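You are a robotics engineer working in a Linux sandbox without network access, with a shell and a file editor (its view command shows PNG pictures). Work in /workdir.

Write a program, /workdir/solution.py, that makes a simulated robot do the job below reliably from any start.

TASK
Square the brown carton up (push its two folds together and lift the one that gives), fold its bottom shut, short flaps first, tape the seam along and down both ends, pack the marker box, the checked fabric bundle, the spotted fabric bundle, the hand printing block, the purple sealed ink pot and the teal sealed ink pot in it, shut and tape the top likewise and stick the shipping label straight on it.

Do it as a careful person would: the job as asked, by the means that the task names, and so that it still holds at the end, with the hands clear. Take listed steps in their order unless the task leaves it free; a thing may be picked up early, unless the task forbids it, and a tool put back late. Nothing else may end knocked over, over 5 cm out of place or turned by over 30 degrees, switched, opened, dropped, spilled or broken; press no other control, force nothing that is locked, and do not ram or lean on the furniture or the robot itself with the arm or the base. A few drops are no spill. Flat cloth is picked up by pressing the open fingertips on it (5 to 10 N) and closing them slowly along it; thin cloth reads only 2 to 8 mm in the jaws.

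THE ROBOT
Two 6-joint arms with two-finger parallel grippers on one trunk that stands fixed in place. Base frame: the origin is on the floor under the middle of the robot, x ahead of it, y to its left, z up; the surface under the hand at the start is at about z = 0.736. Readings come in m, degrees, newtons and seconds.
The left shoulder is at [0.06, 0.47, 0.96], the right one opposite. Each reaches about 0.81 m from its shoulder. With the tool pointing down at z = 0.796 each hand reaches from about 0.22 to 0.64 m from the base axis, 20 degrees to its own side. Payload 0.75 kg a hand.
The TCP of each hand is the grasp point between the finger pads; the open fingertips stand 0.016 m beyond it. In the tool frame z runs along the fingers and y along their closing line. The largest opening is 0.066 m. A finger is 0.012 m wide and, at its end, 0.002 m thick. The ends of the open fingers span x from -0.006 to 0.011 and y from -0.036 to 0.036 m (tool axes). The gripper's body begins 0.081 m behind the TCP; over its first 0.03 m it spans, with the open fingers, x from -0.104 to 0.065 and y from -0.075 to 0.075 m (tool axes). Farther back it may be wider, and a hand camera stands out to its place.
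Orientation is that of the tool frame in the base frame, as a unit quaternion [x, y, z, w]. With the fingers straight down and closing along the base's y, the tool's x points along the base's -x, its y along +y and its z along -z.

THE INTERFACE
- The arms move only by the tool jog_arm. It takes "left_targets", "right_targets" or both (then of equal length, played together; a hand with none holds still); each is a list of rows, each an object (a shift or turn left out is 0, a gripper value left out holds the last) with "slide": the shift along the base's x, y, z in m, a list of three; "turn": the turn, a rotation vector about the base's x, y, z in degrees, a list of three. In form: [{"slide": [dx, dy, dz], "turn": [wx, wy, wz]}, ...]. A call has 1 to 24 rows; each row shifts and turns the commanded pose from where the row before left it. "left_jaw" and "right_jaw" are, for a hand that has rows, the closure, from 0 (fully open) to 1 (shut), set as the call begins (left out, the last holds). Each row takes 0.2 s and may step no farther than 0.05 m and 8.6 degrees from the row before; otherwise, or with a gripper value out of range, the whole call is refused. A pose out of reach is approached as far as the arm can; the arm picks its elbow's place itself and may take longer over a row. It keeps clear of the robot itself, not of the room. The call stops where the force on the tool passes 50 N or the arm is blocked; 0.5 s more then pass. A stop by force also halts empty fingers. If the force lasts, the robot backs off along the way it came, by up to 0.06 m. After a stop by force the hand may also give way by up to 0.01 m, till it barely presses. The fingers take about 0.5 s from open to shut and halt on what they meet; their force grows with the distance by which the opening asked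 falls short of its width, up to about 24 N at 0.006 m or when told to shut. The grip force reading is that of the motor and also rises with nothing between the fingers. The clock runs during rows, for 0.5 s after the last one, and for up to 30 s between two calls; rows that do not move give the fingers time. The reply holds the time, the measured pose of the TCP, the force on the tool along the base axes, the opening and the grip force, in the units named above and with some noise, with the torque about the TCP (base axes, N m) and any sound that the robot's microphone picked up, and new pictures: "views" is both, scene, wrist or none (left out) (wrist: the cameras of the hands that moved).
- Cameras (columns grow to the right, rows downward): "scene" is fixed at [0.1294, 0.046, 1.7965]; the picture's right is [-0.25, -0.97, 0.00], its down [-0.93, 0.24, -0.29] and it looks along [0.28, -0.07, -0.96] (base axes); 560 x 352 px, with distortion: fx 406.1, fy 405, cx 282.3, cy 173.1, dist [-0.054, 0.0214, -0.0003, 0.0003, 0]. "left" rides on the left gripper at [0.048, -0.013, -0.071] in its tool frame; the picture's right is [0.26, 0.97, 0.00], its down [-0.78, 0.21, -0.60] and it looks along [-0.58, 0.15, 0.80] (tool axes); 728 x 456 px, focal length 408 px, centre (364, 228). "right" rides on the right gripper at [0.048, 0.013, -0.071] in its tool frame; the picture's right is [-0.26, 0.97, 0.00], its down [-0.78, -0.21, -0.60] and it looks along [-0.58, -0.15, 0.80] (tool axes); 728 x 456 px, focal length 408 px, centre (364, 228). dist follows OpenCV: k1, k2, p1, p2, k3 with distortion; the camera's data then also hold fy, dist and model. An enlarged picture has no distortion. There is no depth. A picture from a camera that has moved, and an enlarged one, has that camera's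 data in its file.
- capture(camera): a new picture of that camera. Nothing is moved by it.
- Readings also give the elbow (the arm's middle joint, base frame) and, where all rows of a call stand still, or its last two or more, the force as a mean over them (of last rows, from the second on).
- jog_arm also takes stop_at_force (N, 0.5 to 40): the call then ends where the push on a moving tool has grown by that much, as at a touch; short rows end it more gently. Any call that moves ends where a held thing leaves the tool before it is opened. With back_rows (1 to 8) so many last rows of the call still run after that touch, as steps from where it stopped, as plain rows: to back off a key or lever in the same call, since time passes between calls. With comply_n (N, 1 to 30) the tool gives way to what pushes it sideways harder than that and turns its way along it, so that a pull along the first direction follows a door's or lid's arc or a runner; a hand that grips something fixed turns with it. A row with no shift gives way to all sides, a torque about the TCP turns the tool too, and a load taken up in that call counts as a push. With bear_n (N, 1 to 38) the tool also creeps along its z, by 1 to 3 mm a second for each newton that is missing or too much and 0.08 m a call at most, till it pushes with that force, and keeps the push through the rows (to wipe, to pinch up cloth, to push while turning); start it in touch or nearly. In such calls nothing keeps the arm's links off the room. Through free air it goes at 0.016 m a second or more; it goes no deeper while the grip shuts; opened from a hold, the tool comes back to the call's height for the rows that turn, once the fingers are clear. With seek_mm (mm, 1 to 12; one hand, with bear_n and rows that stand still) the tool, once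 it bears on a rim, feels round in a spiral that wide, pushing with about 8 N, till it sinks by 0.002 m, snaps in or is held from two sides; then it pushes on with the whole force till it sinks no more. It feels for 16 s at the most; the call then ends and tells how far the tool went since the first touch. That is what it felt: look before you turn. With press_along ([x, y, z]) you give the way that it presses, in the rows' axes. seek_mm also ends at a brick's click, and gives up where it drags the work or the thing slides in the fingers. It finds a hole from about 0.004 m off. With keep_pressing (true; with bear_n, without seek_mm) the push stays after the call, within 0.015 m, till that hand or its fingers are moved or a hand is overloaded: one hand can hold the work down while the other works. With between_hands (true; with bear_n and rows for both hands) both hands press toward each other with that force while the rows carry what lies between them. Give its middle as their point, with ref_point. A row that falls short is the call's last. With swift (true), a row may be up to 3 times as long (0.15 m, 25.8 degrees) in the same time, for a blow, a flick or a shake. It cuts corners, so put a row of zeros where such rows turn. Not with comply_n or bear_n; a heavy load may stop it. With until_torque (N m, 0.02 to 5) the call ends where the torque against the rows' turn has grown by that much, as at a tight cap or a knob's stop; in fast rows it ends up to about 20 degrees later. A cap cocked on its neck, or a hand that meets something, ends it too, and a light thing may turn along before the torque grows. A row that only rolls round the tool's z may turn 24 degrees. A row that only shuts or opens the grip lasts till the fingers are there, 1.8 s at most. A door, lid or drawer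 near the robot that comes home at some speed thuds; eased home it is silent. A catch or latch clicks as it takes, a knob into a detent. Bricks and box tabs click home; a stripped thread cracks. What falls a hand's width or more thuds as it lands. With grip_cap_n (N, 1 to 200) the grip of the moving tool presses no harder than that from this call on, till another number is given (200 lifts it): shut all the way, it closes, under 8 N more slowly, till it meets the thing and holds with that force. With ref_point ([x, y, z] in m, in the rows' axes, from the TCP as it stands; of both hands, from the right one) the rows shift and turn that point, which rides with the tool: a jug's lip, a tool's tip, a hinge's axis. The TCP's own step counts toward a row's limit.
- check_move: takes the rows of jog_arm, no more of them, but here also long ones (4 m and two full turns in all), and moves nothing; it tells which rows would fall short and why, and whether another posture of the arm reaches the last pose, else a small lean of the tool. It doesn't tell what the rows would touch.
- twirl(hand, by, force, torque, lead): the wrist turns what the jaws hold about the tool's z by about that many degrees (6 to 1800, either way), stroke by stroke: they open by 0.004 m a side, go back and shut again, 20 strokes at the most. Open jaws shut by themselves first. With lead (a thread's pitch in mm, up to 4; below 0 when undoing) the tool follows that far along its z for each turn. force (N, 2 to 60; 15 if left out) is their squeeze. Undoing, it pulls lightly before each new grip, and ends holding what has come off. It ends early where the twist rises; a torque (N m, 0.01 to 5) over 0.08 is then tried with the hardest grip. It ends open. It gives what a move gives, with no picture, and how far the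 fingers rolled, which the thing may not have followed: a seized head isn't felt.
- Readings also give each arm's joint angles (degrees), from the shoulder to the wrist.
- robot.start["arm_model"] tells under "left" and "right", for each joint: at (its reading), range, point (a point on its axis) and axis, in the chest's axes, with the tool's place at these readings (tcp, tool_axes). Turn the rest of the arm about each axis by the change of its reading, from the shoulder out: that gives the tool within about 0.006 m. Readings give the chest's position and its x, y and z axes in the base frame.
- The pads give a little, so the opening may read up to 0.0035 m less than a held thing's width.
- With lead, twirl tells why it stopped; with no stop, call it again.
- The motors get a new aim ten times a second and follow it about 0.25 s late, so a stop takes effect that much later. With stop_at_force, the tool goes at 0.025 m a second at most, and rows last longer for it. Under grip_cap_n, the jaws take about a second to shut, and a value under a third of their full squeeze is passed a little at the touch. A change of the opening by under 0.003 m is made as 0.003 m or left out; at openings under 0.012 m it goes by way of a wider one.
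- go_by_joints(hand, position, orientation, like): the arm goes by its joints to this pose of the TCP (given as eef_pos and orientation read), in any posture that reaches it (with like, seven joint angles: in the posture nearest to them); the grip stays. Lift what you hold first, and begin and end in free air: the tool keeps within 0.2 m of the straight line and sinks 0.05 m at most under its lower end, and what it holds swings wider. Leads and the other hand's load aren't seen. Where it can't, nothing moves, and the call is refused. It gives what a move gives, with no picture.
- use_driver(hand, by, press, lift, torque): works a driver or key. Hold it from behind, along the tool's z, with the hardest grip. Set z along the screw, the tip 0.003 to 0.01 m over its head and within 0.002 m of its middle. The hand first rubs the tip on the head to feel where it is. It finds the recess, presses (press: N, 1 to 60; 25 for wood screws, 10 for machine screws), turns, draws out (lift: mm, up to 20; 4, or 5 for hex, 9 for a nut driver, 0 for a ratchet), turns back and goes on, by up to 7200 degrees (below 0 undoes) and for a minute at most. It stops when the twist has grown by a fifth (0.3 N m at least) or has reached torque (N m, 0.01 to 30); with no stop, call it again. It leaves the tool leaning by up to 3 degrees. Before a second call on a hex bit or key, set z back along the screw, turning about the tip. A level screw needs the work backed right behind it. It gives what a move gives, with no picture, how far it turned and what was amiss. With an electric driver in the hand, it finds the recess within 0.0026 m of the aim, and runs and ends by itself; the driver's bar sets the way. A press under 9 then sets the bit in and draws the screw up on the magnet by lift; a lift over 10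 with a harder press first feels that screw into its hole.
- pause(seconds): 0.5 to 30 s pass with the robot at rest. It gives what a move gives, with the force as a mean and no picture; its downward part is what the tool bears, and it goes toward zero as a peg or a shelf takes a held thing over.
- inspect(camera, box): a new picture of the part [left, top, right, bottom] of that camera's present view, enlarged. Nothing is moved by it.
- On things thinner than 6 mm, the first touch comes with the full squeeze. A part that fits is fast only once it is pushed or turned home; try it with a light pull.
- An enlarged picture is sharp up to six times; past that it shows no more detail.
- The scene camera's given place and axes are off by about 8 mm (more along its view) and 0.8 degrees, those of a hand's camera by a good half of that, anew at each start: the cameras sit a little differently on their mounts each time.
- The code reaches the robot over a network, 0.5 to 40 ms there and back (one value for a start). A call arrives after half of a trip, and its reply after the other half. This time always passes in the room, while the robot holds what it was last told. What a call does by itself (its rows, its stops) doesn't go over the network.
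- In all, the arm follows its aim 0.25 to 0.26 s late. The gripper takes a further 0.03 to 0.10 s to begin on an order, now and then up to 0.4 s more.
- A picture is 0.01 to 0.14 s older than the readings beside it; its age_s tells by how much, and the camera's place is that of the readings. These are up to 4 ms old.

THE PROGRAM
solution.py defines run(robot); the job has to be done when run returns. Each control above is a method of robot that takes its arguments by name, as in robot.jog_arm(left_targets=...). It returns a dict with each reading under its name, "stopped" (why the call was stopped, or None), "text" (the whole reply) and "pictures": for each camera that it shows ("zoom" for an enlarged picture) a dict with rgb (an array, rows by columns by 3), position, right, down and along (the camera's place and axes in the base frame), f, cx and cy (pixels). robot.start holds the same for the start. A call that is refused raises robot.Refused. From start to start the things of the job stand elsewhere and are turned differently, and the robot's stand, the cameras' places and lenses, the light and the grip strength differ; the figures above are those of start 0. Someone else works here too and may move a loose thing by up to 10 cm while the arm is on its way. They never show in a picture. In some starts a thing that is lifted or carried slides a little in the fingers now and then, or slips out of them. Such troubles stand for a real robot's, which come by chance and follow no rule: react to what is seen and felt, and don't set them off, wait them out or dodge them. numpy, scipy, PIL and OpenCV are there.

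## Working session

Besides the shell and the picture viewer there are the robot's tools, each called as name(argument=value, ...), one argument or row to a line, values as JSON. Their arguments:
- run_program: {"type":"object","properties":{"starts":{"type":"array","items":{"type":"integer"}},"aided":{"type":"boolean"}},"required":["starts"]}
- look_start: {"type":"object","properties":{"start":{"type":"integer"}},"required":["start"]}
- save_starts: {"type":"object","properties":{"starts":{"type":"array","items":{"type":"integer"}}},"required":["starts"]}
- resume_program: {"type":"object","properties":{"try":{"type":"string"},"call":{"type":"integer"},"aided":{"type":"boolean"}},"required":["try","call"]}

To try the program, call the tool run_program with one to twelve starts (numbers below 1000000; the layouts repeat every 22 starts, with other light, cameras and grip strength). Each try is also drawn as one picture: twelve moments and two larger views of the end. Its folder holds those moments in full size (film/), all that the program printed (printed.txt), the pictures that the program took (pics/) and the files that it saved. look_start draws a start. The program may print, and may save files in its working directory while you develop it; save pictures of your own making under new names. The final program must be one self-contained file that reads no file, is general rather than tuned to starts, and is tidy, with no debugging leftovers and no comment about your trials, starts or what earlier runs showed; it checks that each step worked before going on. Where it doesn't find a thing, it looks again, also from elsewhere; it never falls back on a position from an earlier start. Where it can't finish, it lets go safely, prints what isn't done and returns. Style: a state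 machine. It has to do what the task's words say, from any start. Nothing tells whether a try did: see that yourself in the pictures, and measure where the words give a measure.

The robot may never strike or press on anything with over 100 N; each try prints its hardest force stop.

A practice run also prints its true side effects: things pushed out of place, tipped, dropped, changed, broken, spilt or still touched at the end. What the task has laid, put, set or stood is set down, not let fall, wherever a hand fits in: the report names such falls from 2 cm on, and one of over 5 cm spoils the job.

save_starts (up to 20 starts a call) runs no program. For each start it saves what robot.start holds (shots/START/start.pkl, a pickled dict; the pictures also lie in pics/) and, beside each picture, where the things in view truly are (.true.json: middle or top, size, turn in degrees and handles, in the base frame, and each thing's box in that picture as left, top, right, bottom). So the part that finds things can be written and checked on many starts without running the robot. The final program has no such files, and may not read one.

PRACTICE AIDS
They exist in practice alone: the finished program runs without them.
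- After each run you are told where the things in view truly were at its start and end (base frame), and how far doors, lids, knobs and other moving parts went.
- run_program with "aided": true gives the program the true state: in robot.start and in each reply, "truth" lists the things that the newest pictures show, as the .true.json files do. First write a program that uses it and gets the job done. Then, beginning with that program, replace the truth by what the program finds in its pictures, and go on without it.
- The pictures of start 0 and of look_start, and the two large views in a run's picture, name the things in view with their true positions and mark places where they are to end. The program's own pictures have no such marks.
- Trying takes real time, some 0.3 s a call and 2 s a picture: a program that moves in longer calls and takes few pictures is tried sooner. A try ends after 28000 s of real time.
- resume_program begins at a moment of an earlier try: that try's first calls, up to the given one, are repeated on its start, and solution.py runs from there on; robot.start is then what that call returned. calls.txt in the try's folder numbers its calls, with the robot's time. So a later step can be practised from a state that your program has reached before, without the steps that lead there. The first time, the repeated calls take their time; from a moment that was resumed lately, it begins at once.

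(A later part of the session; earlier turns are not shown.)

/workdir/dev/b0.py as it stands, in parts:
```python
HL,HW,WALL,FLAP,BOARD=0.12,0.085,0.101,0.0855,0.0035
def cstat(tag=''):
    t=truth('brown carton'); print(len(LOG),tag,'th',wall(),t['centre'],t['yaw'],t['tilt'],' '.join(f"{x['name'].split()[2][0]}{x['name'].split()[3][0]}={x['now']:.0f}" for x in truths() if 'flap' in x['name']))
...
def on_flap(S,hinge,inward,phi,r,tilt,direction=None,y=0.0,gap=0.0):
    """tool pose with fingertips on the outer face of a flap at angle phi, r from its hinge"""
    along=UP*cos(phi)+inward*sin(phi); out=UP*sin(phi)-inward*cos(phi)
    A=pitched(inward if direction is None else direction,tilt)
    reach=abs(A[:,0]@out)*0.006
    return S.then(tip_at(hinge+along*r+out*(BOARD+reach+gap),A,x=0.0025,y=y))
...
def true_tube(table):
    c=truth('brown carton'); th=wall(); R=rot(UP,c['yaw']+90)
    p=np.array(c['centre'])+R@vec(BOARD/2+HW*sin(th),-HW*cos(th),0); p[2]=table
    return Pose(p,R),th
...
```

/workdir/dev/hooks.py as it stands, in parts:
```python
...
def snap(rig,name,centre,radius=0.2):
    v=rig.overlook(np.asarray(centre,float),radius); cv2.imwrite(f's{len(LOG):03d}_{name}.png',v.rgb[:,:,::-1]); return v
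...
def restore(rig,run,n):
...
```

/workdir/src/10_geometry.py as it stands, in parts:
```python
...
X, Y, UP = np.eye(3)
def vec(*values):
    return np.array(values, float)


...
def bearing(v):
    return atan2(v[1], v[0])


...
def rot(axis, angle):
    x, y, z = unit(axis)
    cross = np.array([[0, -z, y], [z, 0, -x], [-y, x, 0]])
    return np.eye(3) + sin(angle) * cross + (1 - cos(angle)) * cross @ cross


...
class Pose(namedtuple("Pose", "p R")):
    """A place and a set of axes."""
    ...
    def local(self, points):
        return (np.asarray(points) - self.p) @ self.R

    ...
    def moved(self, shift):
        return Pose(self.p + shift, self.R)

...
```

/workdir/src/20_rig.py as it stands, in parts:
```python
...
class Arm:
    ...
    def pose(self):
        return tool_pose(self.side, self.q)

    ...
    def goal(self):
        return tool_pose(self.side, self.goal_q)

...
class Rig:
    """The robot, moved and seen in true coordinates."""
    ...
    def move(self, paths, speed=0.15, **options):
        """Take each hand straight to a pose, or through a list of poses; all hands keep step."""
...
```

```bash
cd /workdir; cat src/20_rig.py
```

```text
# ----------------------------------------------------------------- cameras

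class View:
    """A picture and the pose of its camera, whose axes are right, down and along."""

    def __init__(self, picture, pose):
        self.rgb, self.pose = picture["rgb"], pose
        self.f = vec(picture["f"], picture.get("fy") or picture["f"])
        self.centre = vec(picture["cx"], picture["cy"]) - 0.5
        self.dist = picture.get("dist")

    def project(self, points):
        d = self.pose.local(points)
        xy = d[..., :2] / np.maximum(d[..., 2:], 1e-3)
        if self.dist is not None:
            r2 = (xy ** 2).sum(-1, keepdims=True)
            xy = xy * (1 + r2 * (self.dist[0] + r2 * self.dist[1]))
        return self.centre + self.f * xy

    def rays(self, pixels):
        xy = (np.asarray(pixels, float) - self.centre) / self.f
        if self.dist is not None:
            r2 = (xy ** 2).sum(-1, keepdims=True)
            xy = xy / (1 + r2 * (self.dist[0] + r2 * self.dist[1]))
        return np.concatenate([xy, np.ones_like(xy[..., :1])], -1) @ self.pose.R.T

    def at_height(self, pixels, z):
        rays = self.rays(pixels)
        return self.pose.p + rays * ((z - self.pose.p[2]) / rays[..., 2:])

    def shows(self, pixels, border=2):
        rows, columns = self.rgb.shape[:2]
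        return ((pixels >= border) & (pixels <= vec(columns, rows) - 1 - border)).all(-1)


def stated_pose(picture):
    u, _, vt = np.linalg.svd(np.column_stack([picture["right"], picture["down"], picture["along"]]))
    return Pose(np.array(picture["position"], float), u @ vt)


def scene_camera(stated, error):
    return Pose(stated.p + error[:3], turned(error[3:]) @ stated.R)


def hand_camera(side, q, stated, error):
    """Where a hand's camera truly is; `error` holds the joints' zero errors and the shift and turn of its mount."""
    on_tool = tool_pose(side, q).inverse().then(stated)
    return tool_pose(side, q + error[:6]).then(Pose(on_tool.p + error[6:9], turned(error[9:]) @ on_tool.R))


# -------------------------------------------------------------------- arms

class Arm:
    """One arm: its readings, corrected to true poses, and what it has been told."""

    SAG = vec(0, 0.22, -0.17, 0, 0, 0), vec(0, 0.146, 0.162, 0.69, 0.16, 0.66)
    FRICTION = vec(0.1, 0.2, 0.16, 0.1, 0.2, 0.19), vec(0, 0.083, 0.079, 0.2, 0.064, 0)
    STIFFNESS = vec(73, 220, 260, 57, 100, 9.5)

    def __init__(self, name, side):
        self.name, self.side = name, side
        self.error = np.zeros(12)
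        self.trim = np.zeros(6)
        self.driven = np.zeros(6)
        self.push, self.push_point = np.zeros(3), vec(0, 0, 0.01)
        self.reading = self.read_q = self.opening = self.aim = self.goal_q = None

    def read(self, reply):
        name = self.name
        self.reading = Pose(np.array(reply[name + "_eef_pos"], float),
                            Rotation.from_quat(reply[name + "_orientation"]).as_matrix())
        coarse = np.delete(reply[name + "_joint angles"], 2)
        fine = joints_for(self.side, self.reading, coarse)[0]
        self.read_q = fine if abs(coarse[4]) > 8 else np.r_[fine[:3], coarse[3:]]
        self.opening = reply[name + "_opening"]

    @property
    def q(self):
        return self.read_q + self.error[:6]

    @property
    def pose(self):
        return tool_pose(self.side, self.q)

    @property
    def goal(self):
        return tool_pose(self.side, self.goal_q)

    def rest(self):
        """Take note that the robot now aims at the pose where the arm stands."""
        self.aim, self.goal_q = self.reading, self.q
        self.trim, self.driven, self.push = np.zeros(6), np.zeros(6), np.zeros(3)

    def row_to(self, q):
        """The row that brings the joints to q, in spite of their sag and friction and of the push wanted."""
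        self.driven = np.clip(self.driven + (q - self.goal_q) / 0.1, -1, 1)
        load = weight_torques(self.side, q)
        lead = (self.FRICTION[0] + self.FRICTION[1] * np.abs(load)) * self.driven - self.SAG[0] - self.SAG[1] * load
        tool, axes, points = linkage(self.side, q)
        lead += np.degrees(np.cross(axes, tool.at(*self.push_point) - points) @ self.push / self.STIFFNESS)
        aim = tool_pose(self.side, q - self.error[:6] + lead + self.trim)
        row = {"slide": (aim.p - self.aim.p).tolist(), "turn": turn_of(aim.R @ self.aim.R.T).tolist()}
        self.aim, self.goal_q = aim, q
        return row


class Rig:
    """The robot, moved and seen in true coordinates."""

    ROW_TIME, MAX_ROWS, MAX_SLIDE, MAX_TURN = 0.2, 24, 0.034, 6.0

    def __init__(self, robot):
        self.robot = robot
        self.left, self.right = self.arms = Arm("left", 1), Arm("right", -1)
        self.scene_error = np.zeros(6)
        self.scene_picture = robot.start["pictures"]["scene"]
        self.reply = None
        self.note(robot.start)
        for arm in self.arms:
            arm.rest()

    def note(self, reply):
        if "left_eef_pos" in reply:
            self.reply = reply
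            for arm in self.arms:
                arm.read(reply)

    def call(self, control, **arguments):
        reply = getattr(self.robot, control)(**arguments)
        self.note(reply)
        return reply

    def go_by_joints(self, arm, q):
        """Go to a posture through free air; afterwards the robot's aim is known exactly."""
        arm.row_to(q)
        if self.call("go_by_joints", hand=arm.name, position=arm.aim.p.tolist(), like=np.insert(q, 2, 0).tolist(),
                     orientation=Rotation.from_matrix(arm.aim.R).as_quat().tolist())["stopped"]:
            arm.rest()
            raise Trouble(f"the {arm.name} hand met something")

    def cross(self, arm, track, **options):
        """Play a joint track in free air; where the wrist passes through straight, only going by joints works."""
        bend = np.array([q[4] - arm.error[4] for q in track])
        before = np.flatnonzero(bend * np.sign(bend[-1]) < -10)
        if len(before):
            after = np.flatnonzero(bend * np.sign(bend[-1]) > 10)[0]
            self.play({arm: track[:before[-1] + 1]}, **options)
            self.go_by_joints(arm, track[after])
            track = track[after:]
        return self.play({arm: track}, **options)

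    def play(self, tracks, jaws=None, **options):
        """Play joint tracks of equal length, a row for each entry. Returns why the robot stopped, or None."""
        options.update({arm.name + "_jaw": closure for arm, closure in (jaws or {}).items()})
        length = len(next(iter(tracks.values())))
        calls = math.ceil(length / self.MAX_ROWS)
        for part in np.array_split(np.arange(length), calls):
            rows = {arm.name + "_targets": [arm.row_to(track[i]) for i in part] for arm, track in tracks.items()}
            stopped = self.call("jog_arm", **rows, **options)["stopped"]
            if stopped:
                for arm in tracks:
                    arm.rest()
                return stopped
        return None

    def rows_for(self, a, b, speed):
        slide = min(self.MAX_SLIDE, speed * self.ROW_TIME)
        turn = min(self.MAX_TURN, max(2.0, slide * 230))
        return math.ceil(max(norm(b.p - a.p) / slide, norm(turn_of(b.R @ a.R.T)) / turn, 1e-9))

    def move(self, paths, speed=0.15, **options):
        """Take each hand straight to a pose, or through a list of poses; all hands keep step."""
        paths = {arm: [arm.goal] + ([path] if isinstance(path, Pose) else list(path)) for arm, path in paths.items()}
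        tracks = {arm: [arm.goal_q] for arm in paths}
        for leg in range(1, len(next(iter(paths.values())))):
            rows = max(self.rows_for(path[leg - 1], path[leg], speed) for path in paths.values())
            for arm, path in paths.items():
                for row in range(1, rows + 1):
                    q, margin = joints_for(arm.side, path[leg - 1].toward(path[leg], row / rows), tracks[arm][-1])
                    if margin < 0:
                        raise Trouble(f"the {arm.name} hand cannot reach {np.round(path[leg].p, 2)}")
                    tracks[arm].append(q)
        return self.play({arm: track[1:] for arm, track in tracks.items()}, **options)

    def swing(self, goals, speed=0.17, **options):
        """Take each hand to a pose or a posture by even turns of its joints."""
        ends = {}
        for arm, goal in goals.items():
            ends[arm], margin = joints_for(arm.side, goal) if isinstance(goal, Pose) else (goal, 0)
            if margin < 0:
                raise Trouble(f"the {arm.name} hand cannot reach {np.round(goal.p, 2)}")
        rows = 1
        for arm, end in ends.items():
            poses = [tool_pose(arm.side, q) for q in np.linspace(arm.goal_q, end, 7)]
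            pace = max(self.rows_for(a, a.toward(b, 6), speed) if norm(turn_of(b.R @ a.R.T)) < 29
                       else 6 * self.rows_for(a, b, speed) for a, b in zip(poses, poses[1:]))
            rows = max(rows, pace, math.ceil(np.abs(end - arm.goal_q).max() / 8))
        return self.play({arm: np.linspace(arm.goal_q, end, rows + 1)[1:] for arm, end in ends.items()}, **options)

    def hold(self, *arms, rows=1, **options):
        return self.play({arm: [arm.goal_q] * rows for arm in arms}, **options)

    def grip(self, closures, **options):
        return self.hold(*closures, rows=3, jaws=closures, **options)

    def settle(self, *arms, within=0.0012, tries=3):
        """Trim the aim of hands that stand in free air until they are where they were sent."""
        for _ in range(tries):
            off = [arm for arm in arms if norm(arm.pose.p - arm.goal.p) > within]
            if not off:
                return
            for arm in off:
                miss = arm.goal_q - arm.q
                wanting = np.abs(miss) > vec(0.06, 0.08, 0.08, 0.25, 0.2, 0.4)
                arm.trim = np.clip(arm.trim + 0.85 * miss * wanting, -3, 3)
                arm.driven = np.where(wanting, np.sign(miss), arm.driven)
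            self.hold(*off)

    def view_of(self, picture, arm=None):
        stated = stated_pose(picture)
        if arm is None:
            return View(picture, scene_camera(stated, self.scene_error))
        return View(picture, hand_camera(arm.side, arm.read_q, stated, arm.error))

    def look(self, arm):
        return self.view_of(self.call("capture", camera=arm.name)["pictures"][arm.name], arm)

    def enlarge(self, centre, radius):
        """The scene camera's picture of what lies within a radius of a point, as the robot gives it."""
        whole = self.view_of(self.scene_picture)
        size = vec(*whole.rgb.shape[1::-1])
        half = np.minimum(whole.f[0] * radius / norm(centre - whole.pose.p) * size / size[1], size / 2)
        middle = np.clip(whole.project(centre), half, size - half)
        box = [int(round(v)) for v in (*(middle - half), *(middle + half))]
        return self.call("inspect", camera="scene", box=box)["pictures"]["zoom"]

    def overlook(self, centre, radius):
        return self.view_of(self.enlarge(centre, radius))
```

```bash
cd /workdir; cat src/30_calibration.py; cat dev/hooks.py dev/mk.sh dev/sheet.sh dev/lib.py
```

```text
# ------------------------------------------------------------- calibration
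# The joints' zeros and the cameras' mounts are off. They are found by matching features between pictures
# taken in many postures and adjusting the errors and the features' places until all pictures agree.

PARKED = vec(-15, -32, 112, 0, 100, -15)
SURVEY = np.array([
    (-9, 14, 120, 77, 86, -42), (-4, 2, 143, 104, 63, -46), (-14, -16, 131, 91, 54, 63), (-9, -1, 125, 105, 50, 69),
    (31, 24, 50, 43, 93, 77), (22, 36, 33, 45, 107, 78), (62, -4, 92, -28, 63, 138), (61, -5, 146, -101, 52, 37),
    (36, 45, 27, -16, 111, -37), (49, 23, 47, -20, 96, -109), (69, -2, 98, -75, 71, -126),
    (62, -13, 131, -98, 40, -118), (25, -10, 105, 0, 70, 0), (5, 0, 100, 10, 100, -20)], float)
ERROR_SPREAD = np.r_[np.tile([4.0] * 5 + [2.0] + [0.004] * 3 + [0.4] * 3, 2), [0.008] * 3 + [0.8] * 3]


class Shot:
    """A picture's features, and how its camera's pose follows from the errors (left arm, right arm, scene)."""

    def __init__(self, picture, arm=None):
        self.picture, self.stated = picture, stated_pose(picture)
        self.side, self.q = (arm.side, arm.read_q) if arm else (0, None)
        self.columns = {1: slice(0, 12), -1: slice(12, 24), 0: slice(24, 30)}[self.side]
        grey = cv2.cvtColor(picture["rgb"], cv2.COLOR_RGB2GRAY)
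        grey = cv2.convertScaleAbs(grey, alpha=220 / max(np.percentile(grey, 99), 60))
        lit = cv2.erode(cv2.morphologyEx(grey, cv2.MORPH_CLOSE, np.ones((15, 15), np.uint8)), np.ones((9, 9), np.uint8))
        points, marks = cv2.SIFT_create(1500, contrastThreshold=0.025).detectAndCompute(grey, np.uint8(lit > 50))
        pixels = np.array([point.pt for point in points]).reshape(-1, 2) + 0.25
        self.xy = (pixels - vec(picture["cx"], picture["cy"])) / picture["f"]
        self.marks = np.sqrt(marks / marks.sum(1, keepdims=True)) if len(points) else np.zeros((0, 128))

    def pose(self, errors):
        if self.side:
            return hand_camera(self.side, self.q, self.stated, errors[self.columns])
        return scene_camera(self.stated, errors[self.columns])

    def slopes(self, errors):
        """How the camera shifts and turns (in radians) with each error."""
        slopes, degree = np.zeros((6, 30)), math.radians(1)
        if self.side:
            tool, axes, points = linkage(self.side, self.q + errors[self.columns][:6])
            none = np.zeros((3, 3))
            slopes[:, self.columns] = np.block([[np.cross(axes, self.pose(errors).p - points).T * degree, tool.R, none],
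                                                [axes.T * degree, none, tool.R * degree]])
        else:
            slopes[:, self.columns] = np.diag([1, 1, 1, degree, degree, degree])
        return slopes

    def rays(self, errors):
        rays = np.c_[self.xy, np.ones(len(self.xy))] @ self.pose(errors).R.T
        return rays / np.linalg.norm(rays, axis=1, keepdims=True)

    def view(self, errors):
        return View(self.picture, self.pose(errors))


def matches(a, b, errors):
    """Pairs of features that look alike and fit one relative pose of the two cameras."""
    if min(len(a.xy), len(b.xy)) < 10 or a.side == b.side == 0:
        return []
    likeness = a.marks @ b.marks.T
    best = np.argpartition(-likeness, 1, axis=1)[:, :2]
    gaps = np.sqrt(np.maximum(2 - 2 * np.take_along_axis(likeness, best, 1), 0))
    mutual = likeness.argmax(0)[best[:, 0]] == np.arange(len(best))
    i = np.flatnonzero(mutual & (gaps[:, 0] < 0.75 * gaps[:, 1]))
    j = best[i, 0]
    across = np.cross(a.rays(errors)[i], b.rays(errors)[j])
    near = np.abs(across @ (a.pose(errors).p - b.pose(errors).p)) < 0.1 * np.linalg.norm(across, axis=1)
    i, j = i[near], j[near]
    if len(i) < 10:
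        return []
    fitting = cv2.findEssentialMat(a.xy[i], b.xy[j], np.eye(3), cv2.RANSAC, 0.999, 0.0025)[1]
    if fitting is None or np.count_nonzero(fitting) < 10:
        return []
    return zip(i[fitting.ravel() > 0], j[fitting.ravel() > 0])


def landmarks(shots, errors):
    """Places of features seen in several shots, and their sightings as rows (shot, landmark, x, y)."""
    first = np.cumsum([0] + [len(shot.xy) for shot in shots])
    links = np.array([(first[m] + i, first[n] + j) for m, a in enumerate(shots) for n, b in enumerate(shots[:m])
                      for i, j in matches(a, b, errors)]).reshape(-1, 2)
    graph = sparse.coo_matrix((np.ones(len(links)), links.T), shape=(first[-1], first[-1]))
    group = sparse.csgraph.connected_components(graph, directed=False)[1]
    owner = np.repeat(np.arange(len(shots)), np.diff(first))
    xy, rays = np.vstack([shot.xy for shot in shots]), np.vstack([shot.rays(errors) for shot in shots])
    eyes = np.array([shot.pose(errors).p for shot in shots])[owner]
    places, sightings = [], []
    for label in np.flatnonzero(np.bincount(group) >= 3):
        members = np.flatnonzero(group == label)
        across = np.eye(3) - rays[members, :, None] * rays[members, None, :]
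        if len(set(owner[members])) < len(members) or np.linalg.eigvalsh(across.sum(0))[0] < 0.02:
            continue
        place = np.linalg.solve(across.sum(0), np.einsum("nij,nj->i", across, eyes[members]))
        if 0.2 < place[0] < 1.3 and 0.6 < place[2] < 1.4:
            sightings += [(owner[k], len(places), *xy[k]) for k in members]
            places.append(place)
    return np.array(places), np.array(sightings).reshape(-1, 4)


def adjust(shots):
    """The errors that make the shots agree, and the number of well fitting sightings in each shot."""
    errors = np.zeros(30)
    places, sightings = landmarks(shots, errors)
    if len(places) < 30:
        return errors, np.zeros(len(shots))
    shot_of, place_of = sightings[:, :2].astype(int).T
    sharpness = np.array([min(shot.picture["f"], 700) for shot in shots])[shot_of]
    for step in range(30):
        poses = [shot.pose(errors) for shot in shots]
        axes = np.array([pose.R for pose in poses])[shot_of]
        offset = places[place_of] - np.array([pose.p for pose in poses])[shot_of]
        seen = np.einsum("nji,nj->ni", axes, offset)
        depth = np.maximum(seen[:, 2:], 0.03)
        miss = (seen[:, :2] / depth - sightings[:, 2:]) * sharpness[:, None]
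        weight = 1 / (1 + (miss ** 2).sum(1) / max(1.2, 40 * 0.75 ** step) ** 2)
        lens = np.concatenate([np.broadcast_to(np.eye(2), (len(seen), 2, 2)), -(seen[:, :2] / depth)[..., None]], 2)
        by_place = np.einsum("nab,ncb->nac", lens, axes) * (sharpness[:, None] / depth)[..., None]
        by_pose = np.concatenate([-by_place, np.cross(by_place, offset[:, None])], 2)
        by_error = by_pose @ np.array([shot.slopes(errors) for shot in shots])[shot_of]
        slopes = np.concatenate([by_place, by_error, miss[..., None]], 2)
        own = np.zeros((len(places), 3, 34))
        np.add.at(own, place_of, np.einsum("n,nai,naj->nij", weight, by_place, slopes))
        solved = np.linalg.solve(own[:, :, :3] + 10 * np.eye(3), own[:, :, 3:])
        reduced = (np.einsum("n,nai,naj->ij", weight, by_error, slopes[..., 3:], optimize=True)
                   - np.einsum("pai,paj->ij", own[:, :, 3:33], solved))
        prior = 4 / ERROR_SPREAD ** 2
        change = -np.linalg.solve(reduced[:, :30] + np.diag(prior), reduced[:, 30] + prior * errors)
        errors = errors + change
        places = places - solved[:, :, 30] - solved[:, :, :30] @ change
    return errors, np.bincount(shot_of[np.linalg.norm(miss, axis=1) < 2], minlength=len(shots))


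def survey(rig, postures):
    """Shots from both hands in the given postures, then from the scene camera with the arms parked."""
    shots = []
    for q in postures:
        rig.swing({arm: q for arm in rig.arms})
        rig.hold(*rig.arms, rows=2, views="wrist")
        shots += [Shot(rig.reply["pictures"][arm.name], arm) for arm in rig.arms]
    rig.swing({arm: PARKED for arm in rig.arms})
    for centre in ((0.77, 0.1, 0.86), (0.77, -0.1, 0.86), (0.55, 0.32, 0.75), (0.38, 0.32, 0.75), (0.43, -0.05, 0.75),
                   (0.45, -0.45, 0.78), (0.7, -0.55, 0.78), (0.87, 0.48, 0.78)):
        shots.append(Shot(rig.enlarge(vec(*centre), 0.13)))
    return shots


import pickle, os, time
np.set_printoptions(precision=4,suppress=True,linewidth=200)
_call=Rig.call
LOG=[]
def _logged(self,control,**kw):
    r=_call(self,control,**kw)
    LOG.append(dict(n=len(LOG)+1,name=control,kw=kw,goal={a.name:a.goal_q for a in self.arms},aim={a.name:tuple(a.aim) for a in self.arms},err={a.name:a.error for a in self.arms},scene_err=self.scene_error,more={a.name:(a.trim.copy(),a.driven.copy(),a.push.copy()) for a in self.arms},q={a.name:a.read_q for a in self.arms},
        r={k:v for k,v in r.items() if k!='pictures'},pics={k:{a:b for a,b in v.items() if a!='rgb'} for k,v in (r.get('pictures') or {}).items()}))
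    if r.get('stopped'): print(len(LOG),'STOPPED',r['stopped'][:150])
    t=r.get('text','')
    for line in t.split('\n'):
        if 'sound' in line or 'heard' in line or 'short' in line: print(len(LOG),'NOTE',line[:150])
    return r
Rig.call=_logged
def savelog(): pickle.dump(LOG,open('log.pkl','wb'))
def show(rig,tag,*arms):
    for a in arms or rig.arms:
        print(f'{len(LOG):3d} {tag} {a.name[0]}',a.pose.p.round(3),'e',np.round((a.pose.p-a.goal.p)*1000,1),np.round(turn_of(a.pose.R@a.goal.R.T),1),'F',np.round(rig.reply[a.name+'_ft_force']),'op',round(a.opening*1000,1))
def truths():
    for e in LOG[::-1]:
        if e['r'].get('truth'): return e['r']['truth']
    return START['truth']
def truth(name):
    for e in LOG[::-1]+[dict(r=START)]:
        for t in e['r'].get('truth') or []:
            if t['name']==name: return t
def brief(*keys):
    o=[]
    for t in truths():
        if any(k in t['name'] for k in keys):
            n=t['name'].replace('brown carton','c').replace('bottom','b').replace('top','t').replace(' flap','')
            if 'now' in t: o.append(f"{n}={t['now']:.0f}")
            elif 'centre' in t: o.append(f"{n} {t.get('centre')} y{t.get('yaw')} t{t.get('tilt')}")
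    print('     ',len(LOG),'; '.join(o))
def snap(rig,name,centre,radius=0.2):
    v=rig.overlook(np.asarray(centre,float),radius); cv2.imwrite(f's{len(LOG):03d}_{name}.png',v.rgb[:,:,::-1]); return v
def wsnap(rig,name,arm):
    v=rig.look(arm); cv2.imwrite(f's{len(LOG):03d}_{name}.png',v.rgb[:,:,::-1]); return v
def load_cal(rig,start):
    e=pickle.load(open(f'/workdir/cal/{start}.pkl','rb'))
    rig.left.error,rig.right.error,rig.scene_error=e[:12],e[12:24],e[24:]
    for a in rig.arms: a.rest()
def restore(rig,run,n):
    import glob
    log=pickle.load(open(glob.glob(f'/workdir/runs/{run:03d}_*/log.pkl')[0],'rb'))
    extra=LOG[:]; LOG[:]=log[:n]+extra
    e=[x for x in log[:n] if 'aim' in x][-1]
    for a in rig.arms:
        a.error=e['err'][a.name]; a.aim=Pose(*e['aim'][a.name]); a.goal_q=e['goal'][a.name]
        if 'more' in e: a.trim,a.driven,a.push=e['more'][a.name]
    rig.scene_error=e['scene_err']
def run(robot):
    global START
    START=robot.start
    if 'scene' not in (robot.start.get('pictures') or {}) or 'left_eef_pos' not in robot.start:
        r=robot.pause(seconds=0.5); LOG.append(dict(n=1,name='pause',r={},pics={}))
        r['pictures']=robot.capture(camera='scene')['pictures']; LOG.append(dict(n=1,name='capture',r={},pics={}))
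        robot.start.update(r)
    try: main(robot)
    finally: savelog()
#!/bin/bash
cd /workdir/dev; cat ../src/*.py hooks.py "$@" > ../solution.py
#!/bin/bash
# sheet.sh cols height [run] [glob]
cd /workdir; d=${3:-$(ls -dt runs/* | head -1)}; rm -f tmp/m.png; python3 montage.py tmp/m.png ${1:-3} ${2:-330} $d/${4:-s*}.png 2>/dev/null
import glob as _g
exec(''.join(open(f).read() for f in sorted(_g.glob('/workdir/src/*.py'))))
import json,pickle,glob,os,sys,time
np.set_printoptions(precision=4,suppress=True,linewidth=200)
def rundir(n,start=None): return glob.glob(f'/workdir/runs/{int(n):03d}_start{"*" if start is None else start}')[0]
def getlog(n,start=None): return pickle.load(open(rundir(n,start)+'/log.pkl','rb'))
def out(im,name='m'): cv2.imwrite(f'/workdir/tmp/{name}.png',np.ascontiguousarray(im[:,:,::-1]))
def loadpic(f):
    f=f[:-4] if f.endswith('.png') else f
    p=json.load(open(f+'.json'))
    p={k:(np.array(v) if isinstance(v,list) else v) for k,v in p.items()}
    p['rgb']=cv2.imread(f+'.png')[:,:,::-1].copy()
    return p
def tile(ims,cols):
    h=max(i.shape[0] for i in ims);w=max(i.shape[1] for i in ims)
    ims=[np.pad(i,((0,h-i.shape[0]),(0,w-i.shape[1]),(0,0))) for i in ims]
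    while len(ims)%cols: ims.append(np.zeros_like(ims[0]))
    return np.vstack([np.hstack(ims[i:i+cols]) for i in range(0,len(ims),cols)])
```

```bash
cd /workdir/dev; cat sq.py s4.py b0.py b1.py b2.py b5.py b6.py
```

```text
def wall():
    w=[x['now'] if 'back' not in x['name'] else 180-x['now'] for x in truths() if x['name'].endswith('wall')]; return w[0] if w else -1
def straddle(K,u,th,gap=0,lift=0):
    be=atan2(0.17*sin(th),0.24+0.17*cos(th)); al=th-be
    h=np.interp(th,[2,20],[0,1]); b2=be*h; a2=th-b2
    out=[]
    for inw,corner,up,lo in ((-u,K+0.24*(u*cos(b2)+UP*sin(b2)),a2,b2),(u,K+0.17*(-u*cos(a2)+UP*sin(a2)),b2,a2)):
        de=np.interp(th,[2,45,90],[12,14,25]); t=up+de
        s1=np.interp(th,[22,45],[0,1])*0.066*sin(de)/sin(th)
        off=np.interp(th,[22,45],[0,0.0035])
        tip=corner+(inw*cos(lo)-UP*sin(lo))*s1+(-inw*sin(lo)-UP*cos(lo))*off-inw*gap+UP*(lift+np.interp(th,[2,20],[0.0012 if inw[1]>0 else -0.0012,0]))
        if s1>0: tip=tip-inw*off*(1/sin(th/2)-0)*0
        sg=np.sign(inw[1])
        out.append(tip_at(tip,frame(inw*sin(t)-UP*cos(t),(inw*cos(t)+UP*sin(t))*sg),x=0.0025,y=-0.033*sg))
    return out

def wall():
    w=[x['now'] if 'back' not in x['name'] else 180-x['now'] for x in truths() if x['name'].endswith('wall')]; return w[0] if w else -1
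def straddle(K,u,th,gap=0,lift=0):
    be=atan2(0.17*sin(th),0.24+0.17*cos(th)); al=th-be
    h=np.interp(th,[2,20],[0,1]); b2=be*h; a2=th-b2
    out=[]
    for inw,corner,up,lo in ((-u,K+0.24*(u*cos(b2)+UP*sin(b2)),a2,b2),(u,K+0.17*(-u*cos(a2)+UP*sin(a2)),b2,a2)):
        de=np.interp(th,[2,45,90],[12,14,25]); t=up+de
        s1=np.interp(th,[22,45],[0,1])*0.066*sin(de)/sin(th)
        off=np.interp(th,[22,45],[0,0.0035])
        tip=corner+(inw*cos(lo)-UP*sin(lo))*s1+(-inw*sin(lo)-UP*cos(lo))*off-inw*gap+UP*(lift+np.interp(th,[2,20],[0.0012 if inw[1]>0 else -0.0012,0]))
        if s1>0: tip=tip-inw*off*(1/sin(th/2)-0)*0
        sg=np.sign(inw[1])
        out.append(tip_at(tip,frame(inw*sin(t)-UP*cos(t),(inw*cos(t)+UP*sin(t))*sg),x=0.0025,y=-0.033*sg))
    return out
def main(robot):
    rig=Rig(robot); load_cal(rig,0); L,R=rig.arms
    for a in rig.arms: rig.go_by_joints(a,PARKED)
    c=truth('brown carton'); C=np.array(c['centre']); C[2]=c['foot_top_z'][0]
    v=heading(c['yaw']+90-0.4); u=np.cross(UP,v)
    K=C-v*0.005-u*0.12+UP*0.0035
    def stat():
        t=truth('brown carton')
        print(len(LOG),'th',np.round(state),'true',wall(),t['centre'],t['yaw'],t['tilt'],'dist %.3f %.3f'%(norm(L.pose.p-R.pose.p),norm(L.goal.p-R.goal.p)))
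    state=[2,0]
    def go(th,f,n=3):
        for k,s in enumerate(np.linspace(state,[th,f],n+1)[1:]):
            a,b=straddle(K,u,s[0]); L.push=-u*s[1]; R.push=u*s[1]
            rig.move({L:a,R:b},speed=0.06,**({'views':'scene'} if k==n-1 else {}))
        state[:]=th,f; stat()
    a,b=straddle(K,u,2,0.006)
    rig.swing({L:a.moved(UP*0.12),R:b.moved(UP*0.12)},jaws={L:0,R:0})
    rig.move({L:a.moved(UP*0.01),R:b.moved(UP*0.01)},speed=0.1); rig.settle(L,R)
    rig.move({L:a,R:b},speed=0.03)
    a,b=straddle(K,u,2,-0.002); rig.move({L:a,R:b},speed=0.02)
    go(2,19); go(10,19); go(22,10)
    if wall()<10: return
    go(45,4); snap(rig,'a',K+UP*0.1); go(70,4); 
    for top in (95,115,135):
        go(top,4); snap(rig,'a',K+UP*0.1)
        for th in range(top-15,30,-15):
            go(th,0,1)
            if wall()>th+8: snap(rig,'b',K+UP*0.1); break
        go(state[0],4)
    L.push=R.push=np.zeros(3)
    rig.move({R:R.goal.moved(-u*0.08+UP*0.02),L:L.goal.moved(u*0.08+UP*0.02)},speed=0.05,views='scene'); stat()
    rig.call('pause',seconds=10); snap(rig,'free',K+UP*0.1); stat()

HL,HW,WALL,FLAP,BOARD=0.12,0.085,0.101,0.0855,0.0035
def cstat(tag=''):
    t=truth('brown carton'); print(len(LOG),tag,'th',wall(),t['centre'],t['yaw'],t['tilt'],' '.join(f"{x['name'].split()[2][0]}{x['name'].split()[3][0]}={x['now']:.0f}" for x in truths() if 'flap' in x['name']))
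def pinch_local(bend,gamma=30,depth=0.04,y=-0.04):
    P=tip_at(vec(HW+BOARD/2,y,WALL+2*FLAP-depth),frame(vec(0,sin(gamma),-cos(gamma)),X),x=0.0025)
    return P.swung(vec(HW,0,WALL+FLAP),Y,-bend)
def corners(th):
    w=vec(-sin(th),cos(th),0)*2*HW
    c=np.array([vec(HW,HL,0),vec(HW,-HL,0),vec(HW,-HL,0)+w,vec(HW,HL,0)+w])
    return np.vstack([c,c+UP*(WALL+2*FLAP)])
def stand_track(q0,S0,S1,th,table,n=36):
    c=corners(th); m=c.mean(0); out=[]
    q1=joints_for(-1,S1.moved(UP*0.012).then(pinch_local(8)))[0]
    for s in np.linspace(0,1,n+1)[1:]:
        q=q0+(q1-q0)*s; G=pinch_local(np.interp(s,[0,0.3,1],[-18,10,8])).inverse()
        want=S0.at(*m)*(1-s)+S1.at(*m)*s; low=table+np.interp(s,[0,0.2,0.5,1],[0.003,0.003,0.02,0.012])
        def miss(a):
            S=tool_pose(-1,np.r_[a,q[3:]]).then(G)
            return np.r_[(S.at(*m)-want)[:2],S.points(c)[:,2].min()-low]
        if s<=1/n: off=None
        sol=optimize.least_squares(miss,q[:3]).x-q[:3]
        out.append(np.r_[q[:3]+sol,q[3:]])
    return out
def on_flap(S,hinge,inward,phi,r,tilt,direction=None,y=0.0,gap=0.0):
    """tool pose with fingertips on the outer face of a flap at angle phi, r from its hinge"""
    along=UP*cos(phi)+inward*sin(phi); out=UP*sin(phi)-inward*cos(phi)
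    A=pitched(inward if direction is None else direction,tilt)
    reach=abs(A[:,0]@out)*0.006
    return S.then(tip_at(hinge+along*r+out*(BOARD+reach+gap),A,x=0.0025,y=y))
def fork(S,hinge,inward,phi,r,A,gap=0.0,opening=0.066):
    """tool (axes A in the box frame, closing line along inward) whose outer fingertip lies on the flap"""
    along=UP*cos(phi)+inward*sin(phi); out=UP*sin(phi)-inward*cos(phi)
    reach=abs(A[:,0]@out)*0.006+abs(A[:,1]@out)*0.0012
    return S.then(tip_at(hinge+along*r+out*(BOARD+reach+gap),A,x=0.0025,y=-np.sign(A[:,1]@inward)*(opening/2+0.0012)))
def true_tube(table):
    c=truth('brown carton'); th=wall(); R=rot(UP,c['yaw']+90)
    p=np.array(c['centre'])+R@vec(BOARD/2+HW*sin(th),-HW*cos(th),0); p[2]=table
    return Pose(p,R),th
def end_frames(S,th):
    """frames in which the left and the right wall stand as in a square box"""
    R=S.R@rot(UP,th-90)
    return [Pose(S.at(0,s*HL,0)-R@vec(0,s*HL,0),R) for s in (1,-1)]

def main(robot):
    rig=Rig(robot); restore(rig,23,64); L,R=rig.arms
    rig.move({L:L.goal.moved(UP*0.12),R:R.goal.moved(UP*0.14)})
    rig.swing({L:PARKED,R:PARKED},views='scene'); cstat()
    table=0.736; th=36.4; c=truth('brown carton'); v=heading(c['yaw']+90); u=np.cross(UP,v)
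    B=np.array(c['centre']); B[2]=table+BOARD; B=B+2*HW*(-u*cos(th)+UP*sin(th))
    S0=Pose(B-UP*HW+v*(FLAP+WALL/2),np.column_stack([UP,u,-v]))
    S1=Pose(vec(0.42,-0.09,table),rot(UP,25))
    P=S0.then(pinch_local(-28)); P=P.moved(UP*(B[2]+0.002-P.at(0,0,0)[2]))
    pre=P.moved(-P.R[:,2]*0.055)
    q,m=joints_for(-1,pre.moved(UP*0.1),vec(70,20,130,45,-50,80)); print(q,m)
    rig.go_by_joints(R,q); show(rig,'gbj',R); rig.grip({R:0.15,L:1}); rig.move({R:pre}); wsnap(rig,'pre',R); rig.move({R:P},speed=0.08); wsnap(rig,'in',R)
    rig.grip({R:1},views='scene'); show(rig,'grip',R); cstat()
    rig.move({R:S0.then(pinch_local(-18))},speed=0.05)
    path=stand_track(R.goal_q,S0,S1,44,table)
    for k in (slice(0,22),slice(22,36)):
        rig.cross(R,path[k],views='scene'); cstat(); print(R.q.round(),R.goal_q.round()); snap(rig,'st',S1.p+UP*0.15,0.25)
    rig.settle(R)
    rig.move({R:S1.then(pinch_local(2))},speed=0.03,views='scene'); cstat(); show(rig,'down',R); snap(rig,'down',S1.p+UP*0.15,0.25)
    print([ (t['name'],t['centre']) for t in truths() if 'wall' in t['name']], S1.at(HW,0,0.136))

def main(robot):
    rig=Rig(robot); restore(rig,31,85); L,R=rig.arms
    S=Pose(vec(0.415,-0.12,0.736),rot(UP,25))
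    P=S.then(pinch_local(2)); rig.move({R:[R.goal.moved(UP*0.01),P.moved(UP*0.01),P,P.moved(S.R@vec(0.006,0,-0.006))]},speed=0.04,views='scene'); cstat(); show(rig,'down',R)
    print([ (t['name'],t['centre']) for t in truths() if 'wall' in t['name']], S.at(HW,0,0.136))
    h=vec(0.005,HL,WALL+FLAP-BOARD)
    P=on_flap(S,h,-Y,0,0.065,50,gap=0.11)
    rig.swing({L:P},jaws={L:0})
    rig.move({L:on_flap(S,h,-Y,0,0.065,50)},speed=0.06,views='scene'); cstat(); show(rig,'sq'); snap(rig,'sq',S.p+UP*0.2,0.2)
    for a in (30,60,90,105):
        rig.move({L:[on_flap(S,h,-Y,p,0.065,50-p/6) for p in (a-15,a)]},speed=0.05,views='scene'); show(rig,'fold'); snap(rig,'f',S.p+UP*0.2,0.2); cstat(a)
    wsnap(rig,'l',L); wsnap(rig,'r',R)
    rig.grip({R:0.5}); rig.move({R:R.goal.moved(-R.goal.R[:,2]*0.03)},speed=0.05); rig.move({R:R.goal.moved(S.R@vec(-0.02,-0.08,0.02))},speed=0.1); snap(rig,'rel',S.p+UP*0.2,0.2); cstat('rel')

def main(robot):
    rig=Rig(robot); restore(rig,34,91); L,R=rig.arms; table=0.736; H=WALL+FLAP
    S=Pose(vec(0.415,-0.12,table),rot(UP,25)); S=S.moved(S.R@vec(0.008,0,0))
    def see(tag,name=None):
        snap(rig,name or str(tag),S.p+UP*0.2,0.2); cstat(tag); T=true_tube(table)[0]; print('    e',*[np.round(S.R.T@(a.pose.p-a.goal.p)*1000) for a in rig.arms],'box',np.round(S.local(T.p)*1000)[:2],round(bearing(T.R[:,0])-bearing(S.R[:,0])))
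    d=S.R@vec(-0.015,0.025,0); rig.move({L:[L.goal.moved(UP*0.004),L.goal.moved(d+UP*0.004),L.goal.moved(d)],R:[R.goal.moved(UP*0.004),R.goal.moved(d+UP*0.004),R.goal.moved(d)]},speed=0.05); S=S.moved(d)
    hl=lambda x: vec(x,HL,H-BOARD); A=pitched(X,0)
    def left(phi,gap=0): return on_flap(S,hl(np.interp(phi,[35,60],[0.033,0.003])),-Y,phi,0.058,48,gap=gap)
    def right(phi,gap=0): return fork(S,vec(np.interp(phi,[65,92],[0.01,0.043]),-HL,H-BOARD),Y,phi,0.07,rot(X,np.interp(phi,[20,90],[35,0]))@A,gap=gap)
    rig.move({L:left(0)},speed=0.05); see('sq')
    R.push=S.R@Y*2
    rig.move({L:[left(p) for p in (15,35,48,64)]},speed=0.04); R.push=np.zeros(3); rig.hold(R); see('first')
    rig.grip({R:0.4}); rig.move({R:[R.goal.moved(S.R@vec(-0.01,-0.03,0.055)),R.goal.moved(S.R@vec(-0.07,-0.07,0.07))]},speed=0.08)
    see('free'); S,th=true_tube(table)
    P=right(0,0.02); rig.swing({R:P.moved(UP*0.035)},jaws={R:0}); rig.move({R:[P,right(0)]},speed=0.08)
    for a in (30,64):
        rig.move({R:[right(a-15),right(a)]},speed=0.04); see(a)
    rig.move({R:[right(78),right(93)],L:[left(78),left(96)]},speed=0.04); see(90); S,th=true_tube(table)
    G=S.then(tip_at(vec(0.043,0,H-0.012),A,x=0.0025)); rig.move({R:[G.moved(UP*0.008),G]},speed=0.03)
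    rig.move({L:L.goal.moved(S.R@vec(0,0.1,0.06))},speed=0.08); see('gap'); wsnap(rig,'l',L); wsnap(rig,'r',R)
    print(S.p,bearing(S.R[:,0]))

def main(robot):
    rig=Rig(robot); restore(rig,38,115); L,R=rig.arms; table=0.736; H=WALL+FLAP
    S=Pose(vec(0.44,-0.13,table),rot(UP,48))
    def see(tag,name=None):
        snap(rig,name or str(tag),S.p+UP*0.2,0.2); cstat(tag); T=true_tube(table)[0]; print('    e',*[np.round(S.R.T@(a.pose.p-a.goal.p)*1000) for a in rig.arms],'box',np.round(S.local(T.p)*1000)[:2],round(bearing(T.R[:,0])-bearing(S.R[:,0])))
    see('a'); S,th=true_tube(table); tip=S.local(R.pose.at(0.0025,-0.034,0.016)); print(tip)
    r=norm(tip[1:]-vec(-HL,H-BOARD)); P=R.goal
    for a in (110,125,140,155):
        d=vec(tip[0],-HL+r*sin(a),H-BOARD+r*cos(a))-tip
        rig.move({R:P.moved(S.R@d)},speed=0.04); see(a)
    rig.move({R:[P,P.moved(UP*0.05)]},speed=0.04); see('up')
```

```bash
cd /workdir; cat dev/gun.py dev/g2.py dev/g3.py; ls runs | tail -15; ls runs/039*; cat shots/0/pics/*scene*.true.json 2>/dev/null | head -c 6000; ls shots/0 shots/0/pics
```

```text
def gun_lying(centre,yaw):
    R=rot(UP,yaw); return Pose(np.asarray(centre,float)+R@vec(0.1415,-0.0505,0),R)
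def gun_upright(roller,travel,lean=0):
    a=-UP*cos(lean)-travel*sin(lean); b=-travel*cos(lean)+UP*sin(lean)
    return Pose(np.asarray(roller,float),np.column_stack([a,b,np.cross(a,b)]))
def gun_grasp(G,tilt=25,a=-0.172):
    return tip_at(G.at(a,0.034,-0.023),pitched(G.R[:,0],tilt),x=0.0025)
def aim_camera(arm,target,dist,direction,tilt,roll=0):
    R=pitched(direction,tilt)@rot(UP,roll)
    cam=vec(0.048,-0.013*arm.side,-0.071); along=vec(-0.58,0.15*arm.side,0.80); down=vec(-0.78,0.21*arm.side,-0.6)
    d=unit(along-0.24*down)
    return Pose(target-R@(cam+d*dist),R)

def main(robot):
    rig=Rig(robot); load_cal(rig,0); L,R=rig.arms
    for a in rig.arms: rig.go_by_joints(a,PARKED)
    G=gun_lying((0.459,-0.341,0.765),4)
    T=gun_grasp(G,12,-0.178); H=T.inverse().then(G)
    rig.swing({R:T.moved(UP*0.1)},jaws={R:0.35}); rig.move({R:T.moved(UP*0.04)}); rig.settle(R); rig.move({R:T},speed=0.05)
    rig.grip({R:1}); show(rig,'grip',R); wsnap(rig,'grip',R)
    rig.move({R:T.moved(UP*0.05)},speed=0.05); show(rig,'lift',R); wsnap(rig,'lift',R); brief('gun')
    rig.move({R:T.moved(UP*0.3)},speed=0.1); wsnap(rig,'lift',R); snap(rig,'up',R.pose.p); brief('gun')
    U=gun_upright(vec(0.43,-0.15,0.83),Y).then(H.inverse())
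    q,m=joints_for(-1,U); print(q,m)
    rig.swing({R:q},speed=0.1); rig.settle(R); show(rig,'upright',R); wsnap(rig,'upright',R); snap(rig,'upr',R.pose.p); brief('gun')
    for k,(h,t) in enumerate(((-110,70),(-70,50))):
        P=aim_camera(L,vec(0.43,-0.15,0.87),0.4,heading(h),t); print(P.p,joints_for(1,P))
        rig.swing({L:P}); wsnap(rig,'left',L); brief('gun')

def main(robot):
    rig=Rig(robot); restore(rig,15,33); L,R=rig.arms
    G=gun_lying((0.459,-0.341,0.765),4)
    T=gun_grasp(G,12,-0.178); H=T.inverse().then(G.swung(T.p,G.R[:,1],4)); R.push_point=H.p
    def tool(y,z,lean=0,x=0.43): return gun_upright(vec(x,y,z),Y,lean).then(H.inverse())
    def press(f):
        for k in np.linspace(-R.push[2],f,3)[1:]: R.push=-UP*k; rig.hold(R)
    for lean,f,y0,y1,x in ((0,6,-0.1,-0.18,0.43),(40,6,-0.2,-0.14,0.43),(-15,6,-0.16,-0.10,0.43),(15,6,-0.16,-0.10,0.52)):
        rig.move({R:tool(y0,0.775,lean,x)},speed=0.08)
        rig.move({R:tool(y0,0.756,lean,x)},speed=0.02)
        press(f); show(rig,'press',R); rig.call('pause',seconds=2)
        rig.move({R:tool(y1,0.756,lean,x)},speed=0.04); show(rig,'drag',R); wsnap(rig,'drag',L); brief('gun')
        press(0)
        rig.move({R:tool(y1,0.80,lean,x)},speed=0.04); wsnap(rig,'lift',L); brief('gun')
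025_start0
026_start0
027_start0
028_start0
029_start0
030_start0
031_start0
032_start0
033_start0
034_start0
035_start0
036_start0
037_start0
038_start0
039_start0
calls.txt
film
film.png
log.pkl
pics
printed.txt
s118_a.png
s120_110.png
s122_125.png
s124_140.png
s126_155.png
s128_up.png
solution.py
{"time_s": 0.0, "things": [{"name": "brown carton", "centre": [0.433, 0.046, 0.738], "size": [0.24, 0.101, 0.004], "yaw": -90.0, "tilt": 0, "foot_top_z": [0.736, 0.739]}, {"name": "marker box", "centre": [0.609, 0.271, 0.746], "size": [0.11, 0.045, 0.02], "yaw": -94.0, "tilt": 0, "foot_top_z": [0.736, 0.756], "box": [140, 138, 182, 161]}, {"name": "brown carton inside", "top": [0.388, 0.047, 0.824], "size": [0.228, 0.158], "yaw": -90.0}, {"name": "checked fabric bundle", "centre": [0.354, 0.337, 0.752], "size": [0.042, 0.1, 0.032], "yaw": -85.0, "tilt": 0, "foot_top_z": [0.736, 0.768], "box": [140, 223, 166, 264]}, {"name": "spotted fabric bundle", "centre": [0.499, 0.336, 0.752], "size": [0.042, 0.1, 0.032], "yaw": -85.0, "tilt": 0, "foot_top_z": [0.736, 0.768], "box": [131, 172, 156, 211]}, {"name": "hand printing block", "centre": [0.509, 0.236, 0.757], "size": [0.048, 0.048, 0.043], "yaw": -82.0, "tilt": 0, "foot_top_z": [0.736, 0.779], "box": [169, 168, 191, 191]}, {"name": "sealed ink pot", "centre": [0.329, 0.237, 0.756], "size": [0.044, 0.044, 0.041], "yaw": -70.0, "tilt": 0, "foot_top_z": [0.736, 0.777], "box": [182, 234, 202, 252]}, {"name": "sealed ink pot", "centre": [0.419, 0.237, 0.756], "size": [0.044, 0.044, 0.041], "yaw": -70.0, "tilt": 0, "foot_top_z": [0.736, 0.777], "box": [175, 200, 195, 219]}, {"name": "shipping label", "centre": [0.425, -0.494, 0.811], "size": [0.076, 0.114, 0.0], "yaw": -90.0, "tilt": 0, "foot_top_z": [0.81, 0.812], "box": [430, 109, 472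, 155]}, {"name": "brown carton back bottom flap", "centre": [0.338, -0.123, 0.747], "handles": [[0.303, -0.162, 0.747]], "moves": "turns", "axis": [-0.01, -1.0, 0.0], "pivot": [0.381, -0.123, 0.747], "now": 0.0, "shut_open": [90.0, 0.0], "box": [282, 195, 352, 231]}, {"name": "brown carton front bottom flap", "centre": [0.339, 0.047, 0.738], "handles": [[0.304, 0.086, 0.738]], "moves": "turns", "axis": [0.01, 1.0, 0.0], "pivot": [0.382, 0.047, 0.738], "now": 0.0, "shut_open": [90.0, 0.0], "box": [223, 213, 309, 249]}, {"name": "brown carton left bottom flap", "centre": [0.343, 0.082, 0.744], "handles": [[0.308, 0.055, 0.745]], "moves": "turns", "axis": [-0.01, -1.0, 0.03], "pivot": [0.386, 0.082, 0.744], "now": 0.0, "shut_open": [90.0, 0.0], "box": [216, 200, 285, 247]}, {"name": "brown carton back wall", "centre": [0.432, -0.123, 0.747], "moves": "turns", "axis": [-1.0, 0.01, 0.0], "pivot": [0.431, -0.243, 0.745], "now": 178.0, "shut_open": [90.0, 0.0], "box": [267, 144, 358, 196]}, {"name": "tissue paper pack", "centre": [0.555, 0.531, 0.751], "size": [0.18, 0.26, 0.03], "yaw": -88.0, "tilt": 0, "foot_top_z": [0.736, 0.766], "box": [39, 138, 113, 247]}, {"name": "brown carton left wall", "centre": [0.433, 0.082, 0.744], "moves": "turns", "axis": [-1.0, 0.01, 0.0], "pivot": [0.433, -0.003, 0.746], "now": 2.0, "shut_open": [90.0, 0.0], "box": [207, 166, 274, 216]}, {"name": "brown carton back top flap", "centre": [0.526, -0.124, 0.747], "handles": [[0.561, -0.124, 0.747]], "moves": "turns", "axis": [0.01, 1.0, 0.0], "pivot": [0.483, -0.124, 0.747], "now": 0.0, "shut_open": [90.0, 0.0], "box": [261, 117, 351, 165]}]}shots/0:
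pics
start.pkl

shots/0/pics:
000_left.json
000_left.png
000_left.true.json
000_right.json
000_right.png
000_right.true.json
000_scene.json
000_scene.png
000_scene.true.json
```

View /workdir/start0/pics/000_scene.png

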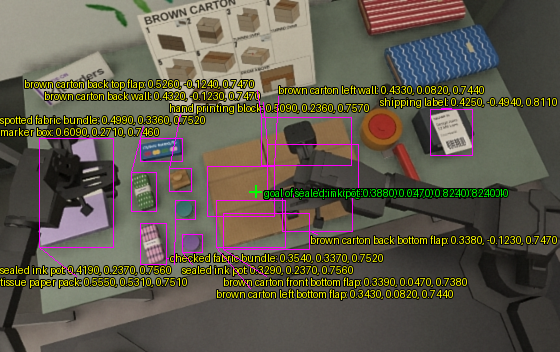

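```bash
cd /workdir/dev; cat > b7.py <<'E'

def main(robot):
    rig=Rig(robot); restore(rig,39,128); L,R=rig.arms; table=0.736; H=WALL+FLAP
    S=Pose(vec(0.44,-0.13,table),rot(UP,48))
    def see(tag,name=None):
        snap(rig,name or str(tag),S.p+UP*0.2,0.2); cstat(tag); T=true_tube(table)[0]; print('    e',*[np.round(S.R.T@(a.pose.p-a.goal.p)*1000) for a in rig.arms],'box',np.round(S.local(T.p)*1000)[:2],round(bearing(T.R[:,0])-bearing(S.R[:,0])))
    see('a'); S,th=true_tube(table)
    rig.move({R:[R.goal.moved(UP*0.06),R.goal.moved(UP*0.08+S.R@vec(-0.16,-0.03,0))]},speed=0.1)
    hl=vec(0.0,HL,H-BOARD)
    def left(phi,gap=0): return on_flap(S,hl,-Y,phi,0.062,np.interp(phi,[60,120],[45,34]),gap=gap)
    rig.move({L:[left(42,0.02),left(42,0.003)]},speed=0.08)
    rig.move({L:[left(p,-0.004) for p in (55,70,85,100,112,124)]},speed=0.04); see('deep')
    rig.move({L:[left(100),left(80),left(80).moved(UP*0.1)]},speed=0.06); see('up'); S,th=true_tube(table)
    print(S.p,bearing(S.R[:,0]))
E
./mk.sh sq.py b0.py b7.py; cat ../runs/039_start0/calls.txt | tail -3
```

```text
126 162.2 s inspect
127 165.9 s jog_arm
128 165.9 s inspect
```

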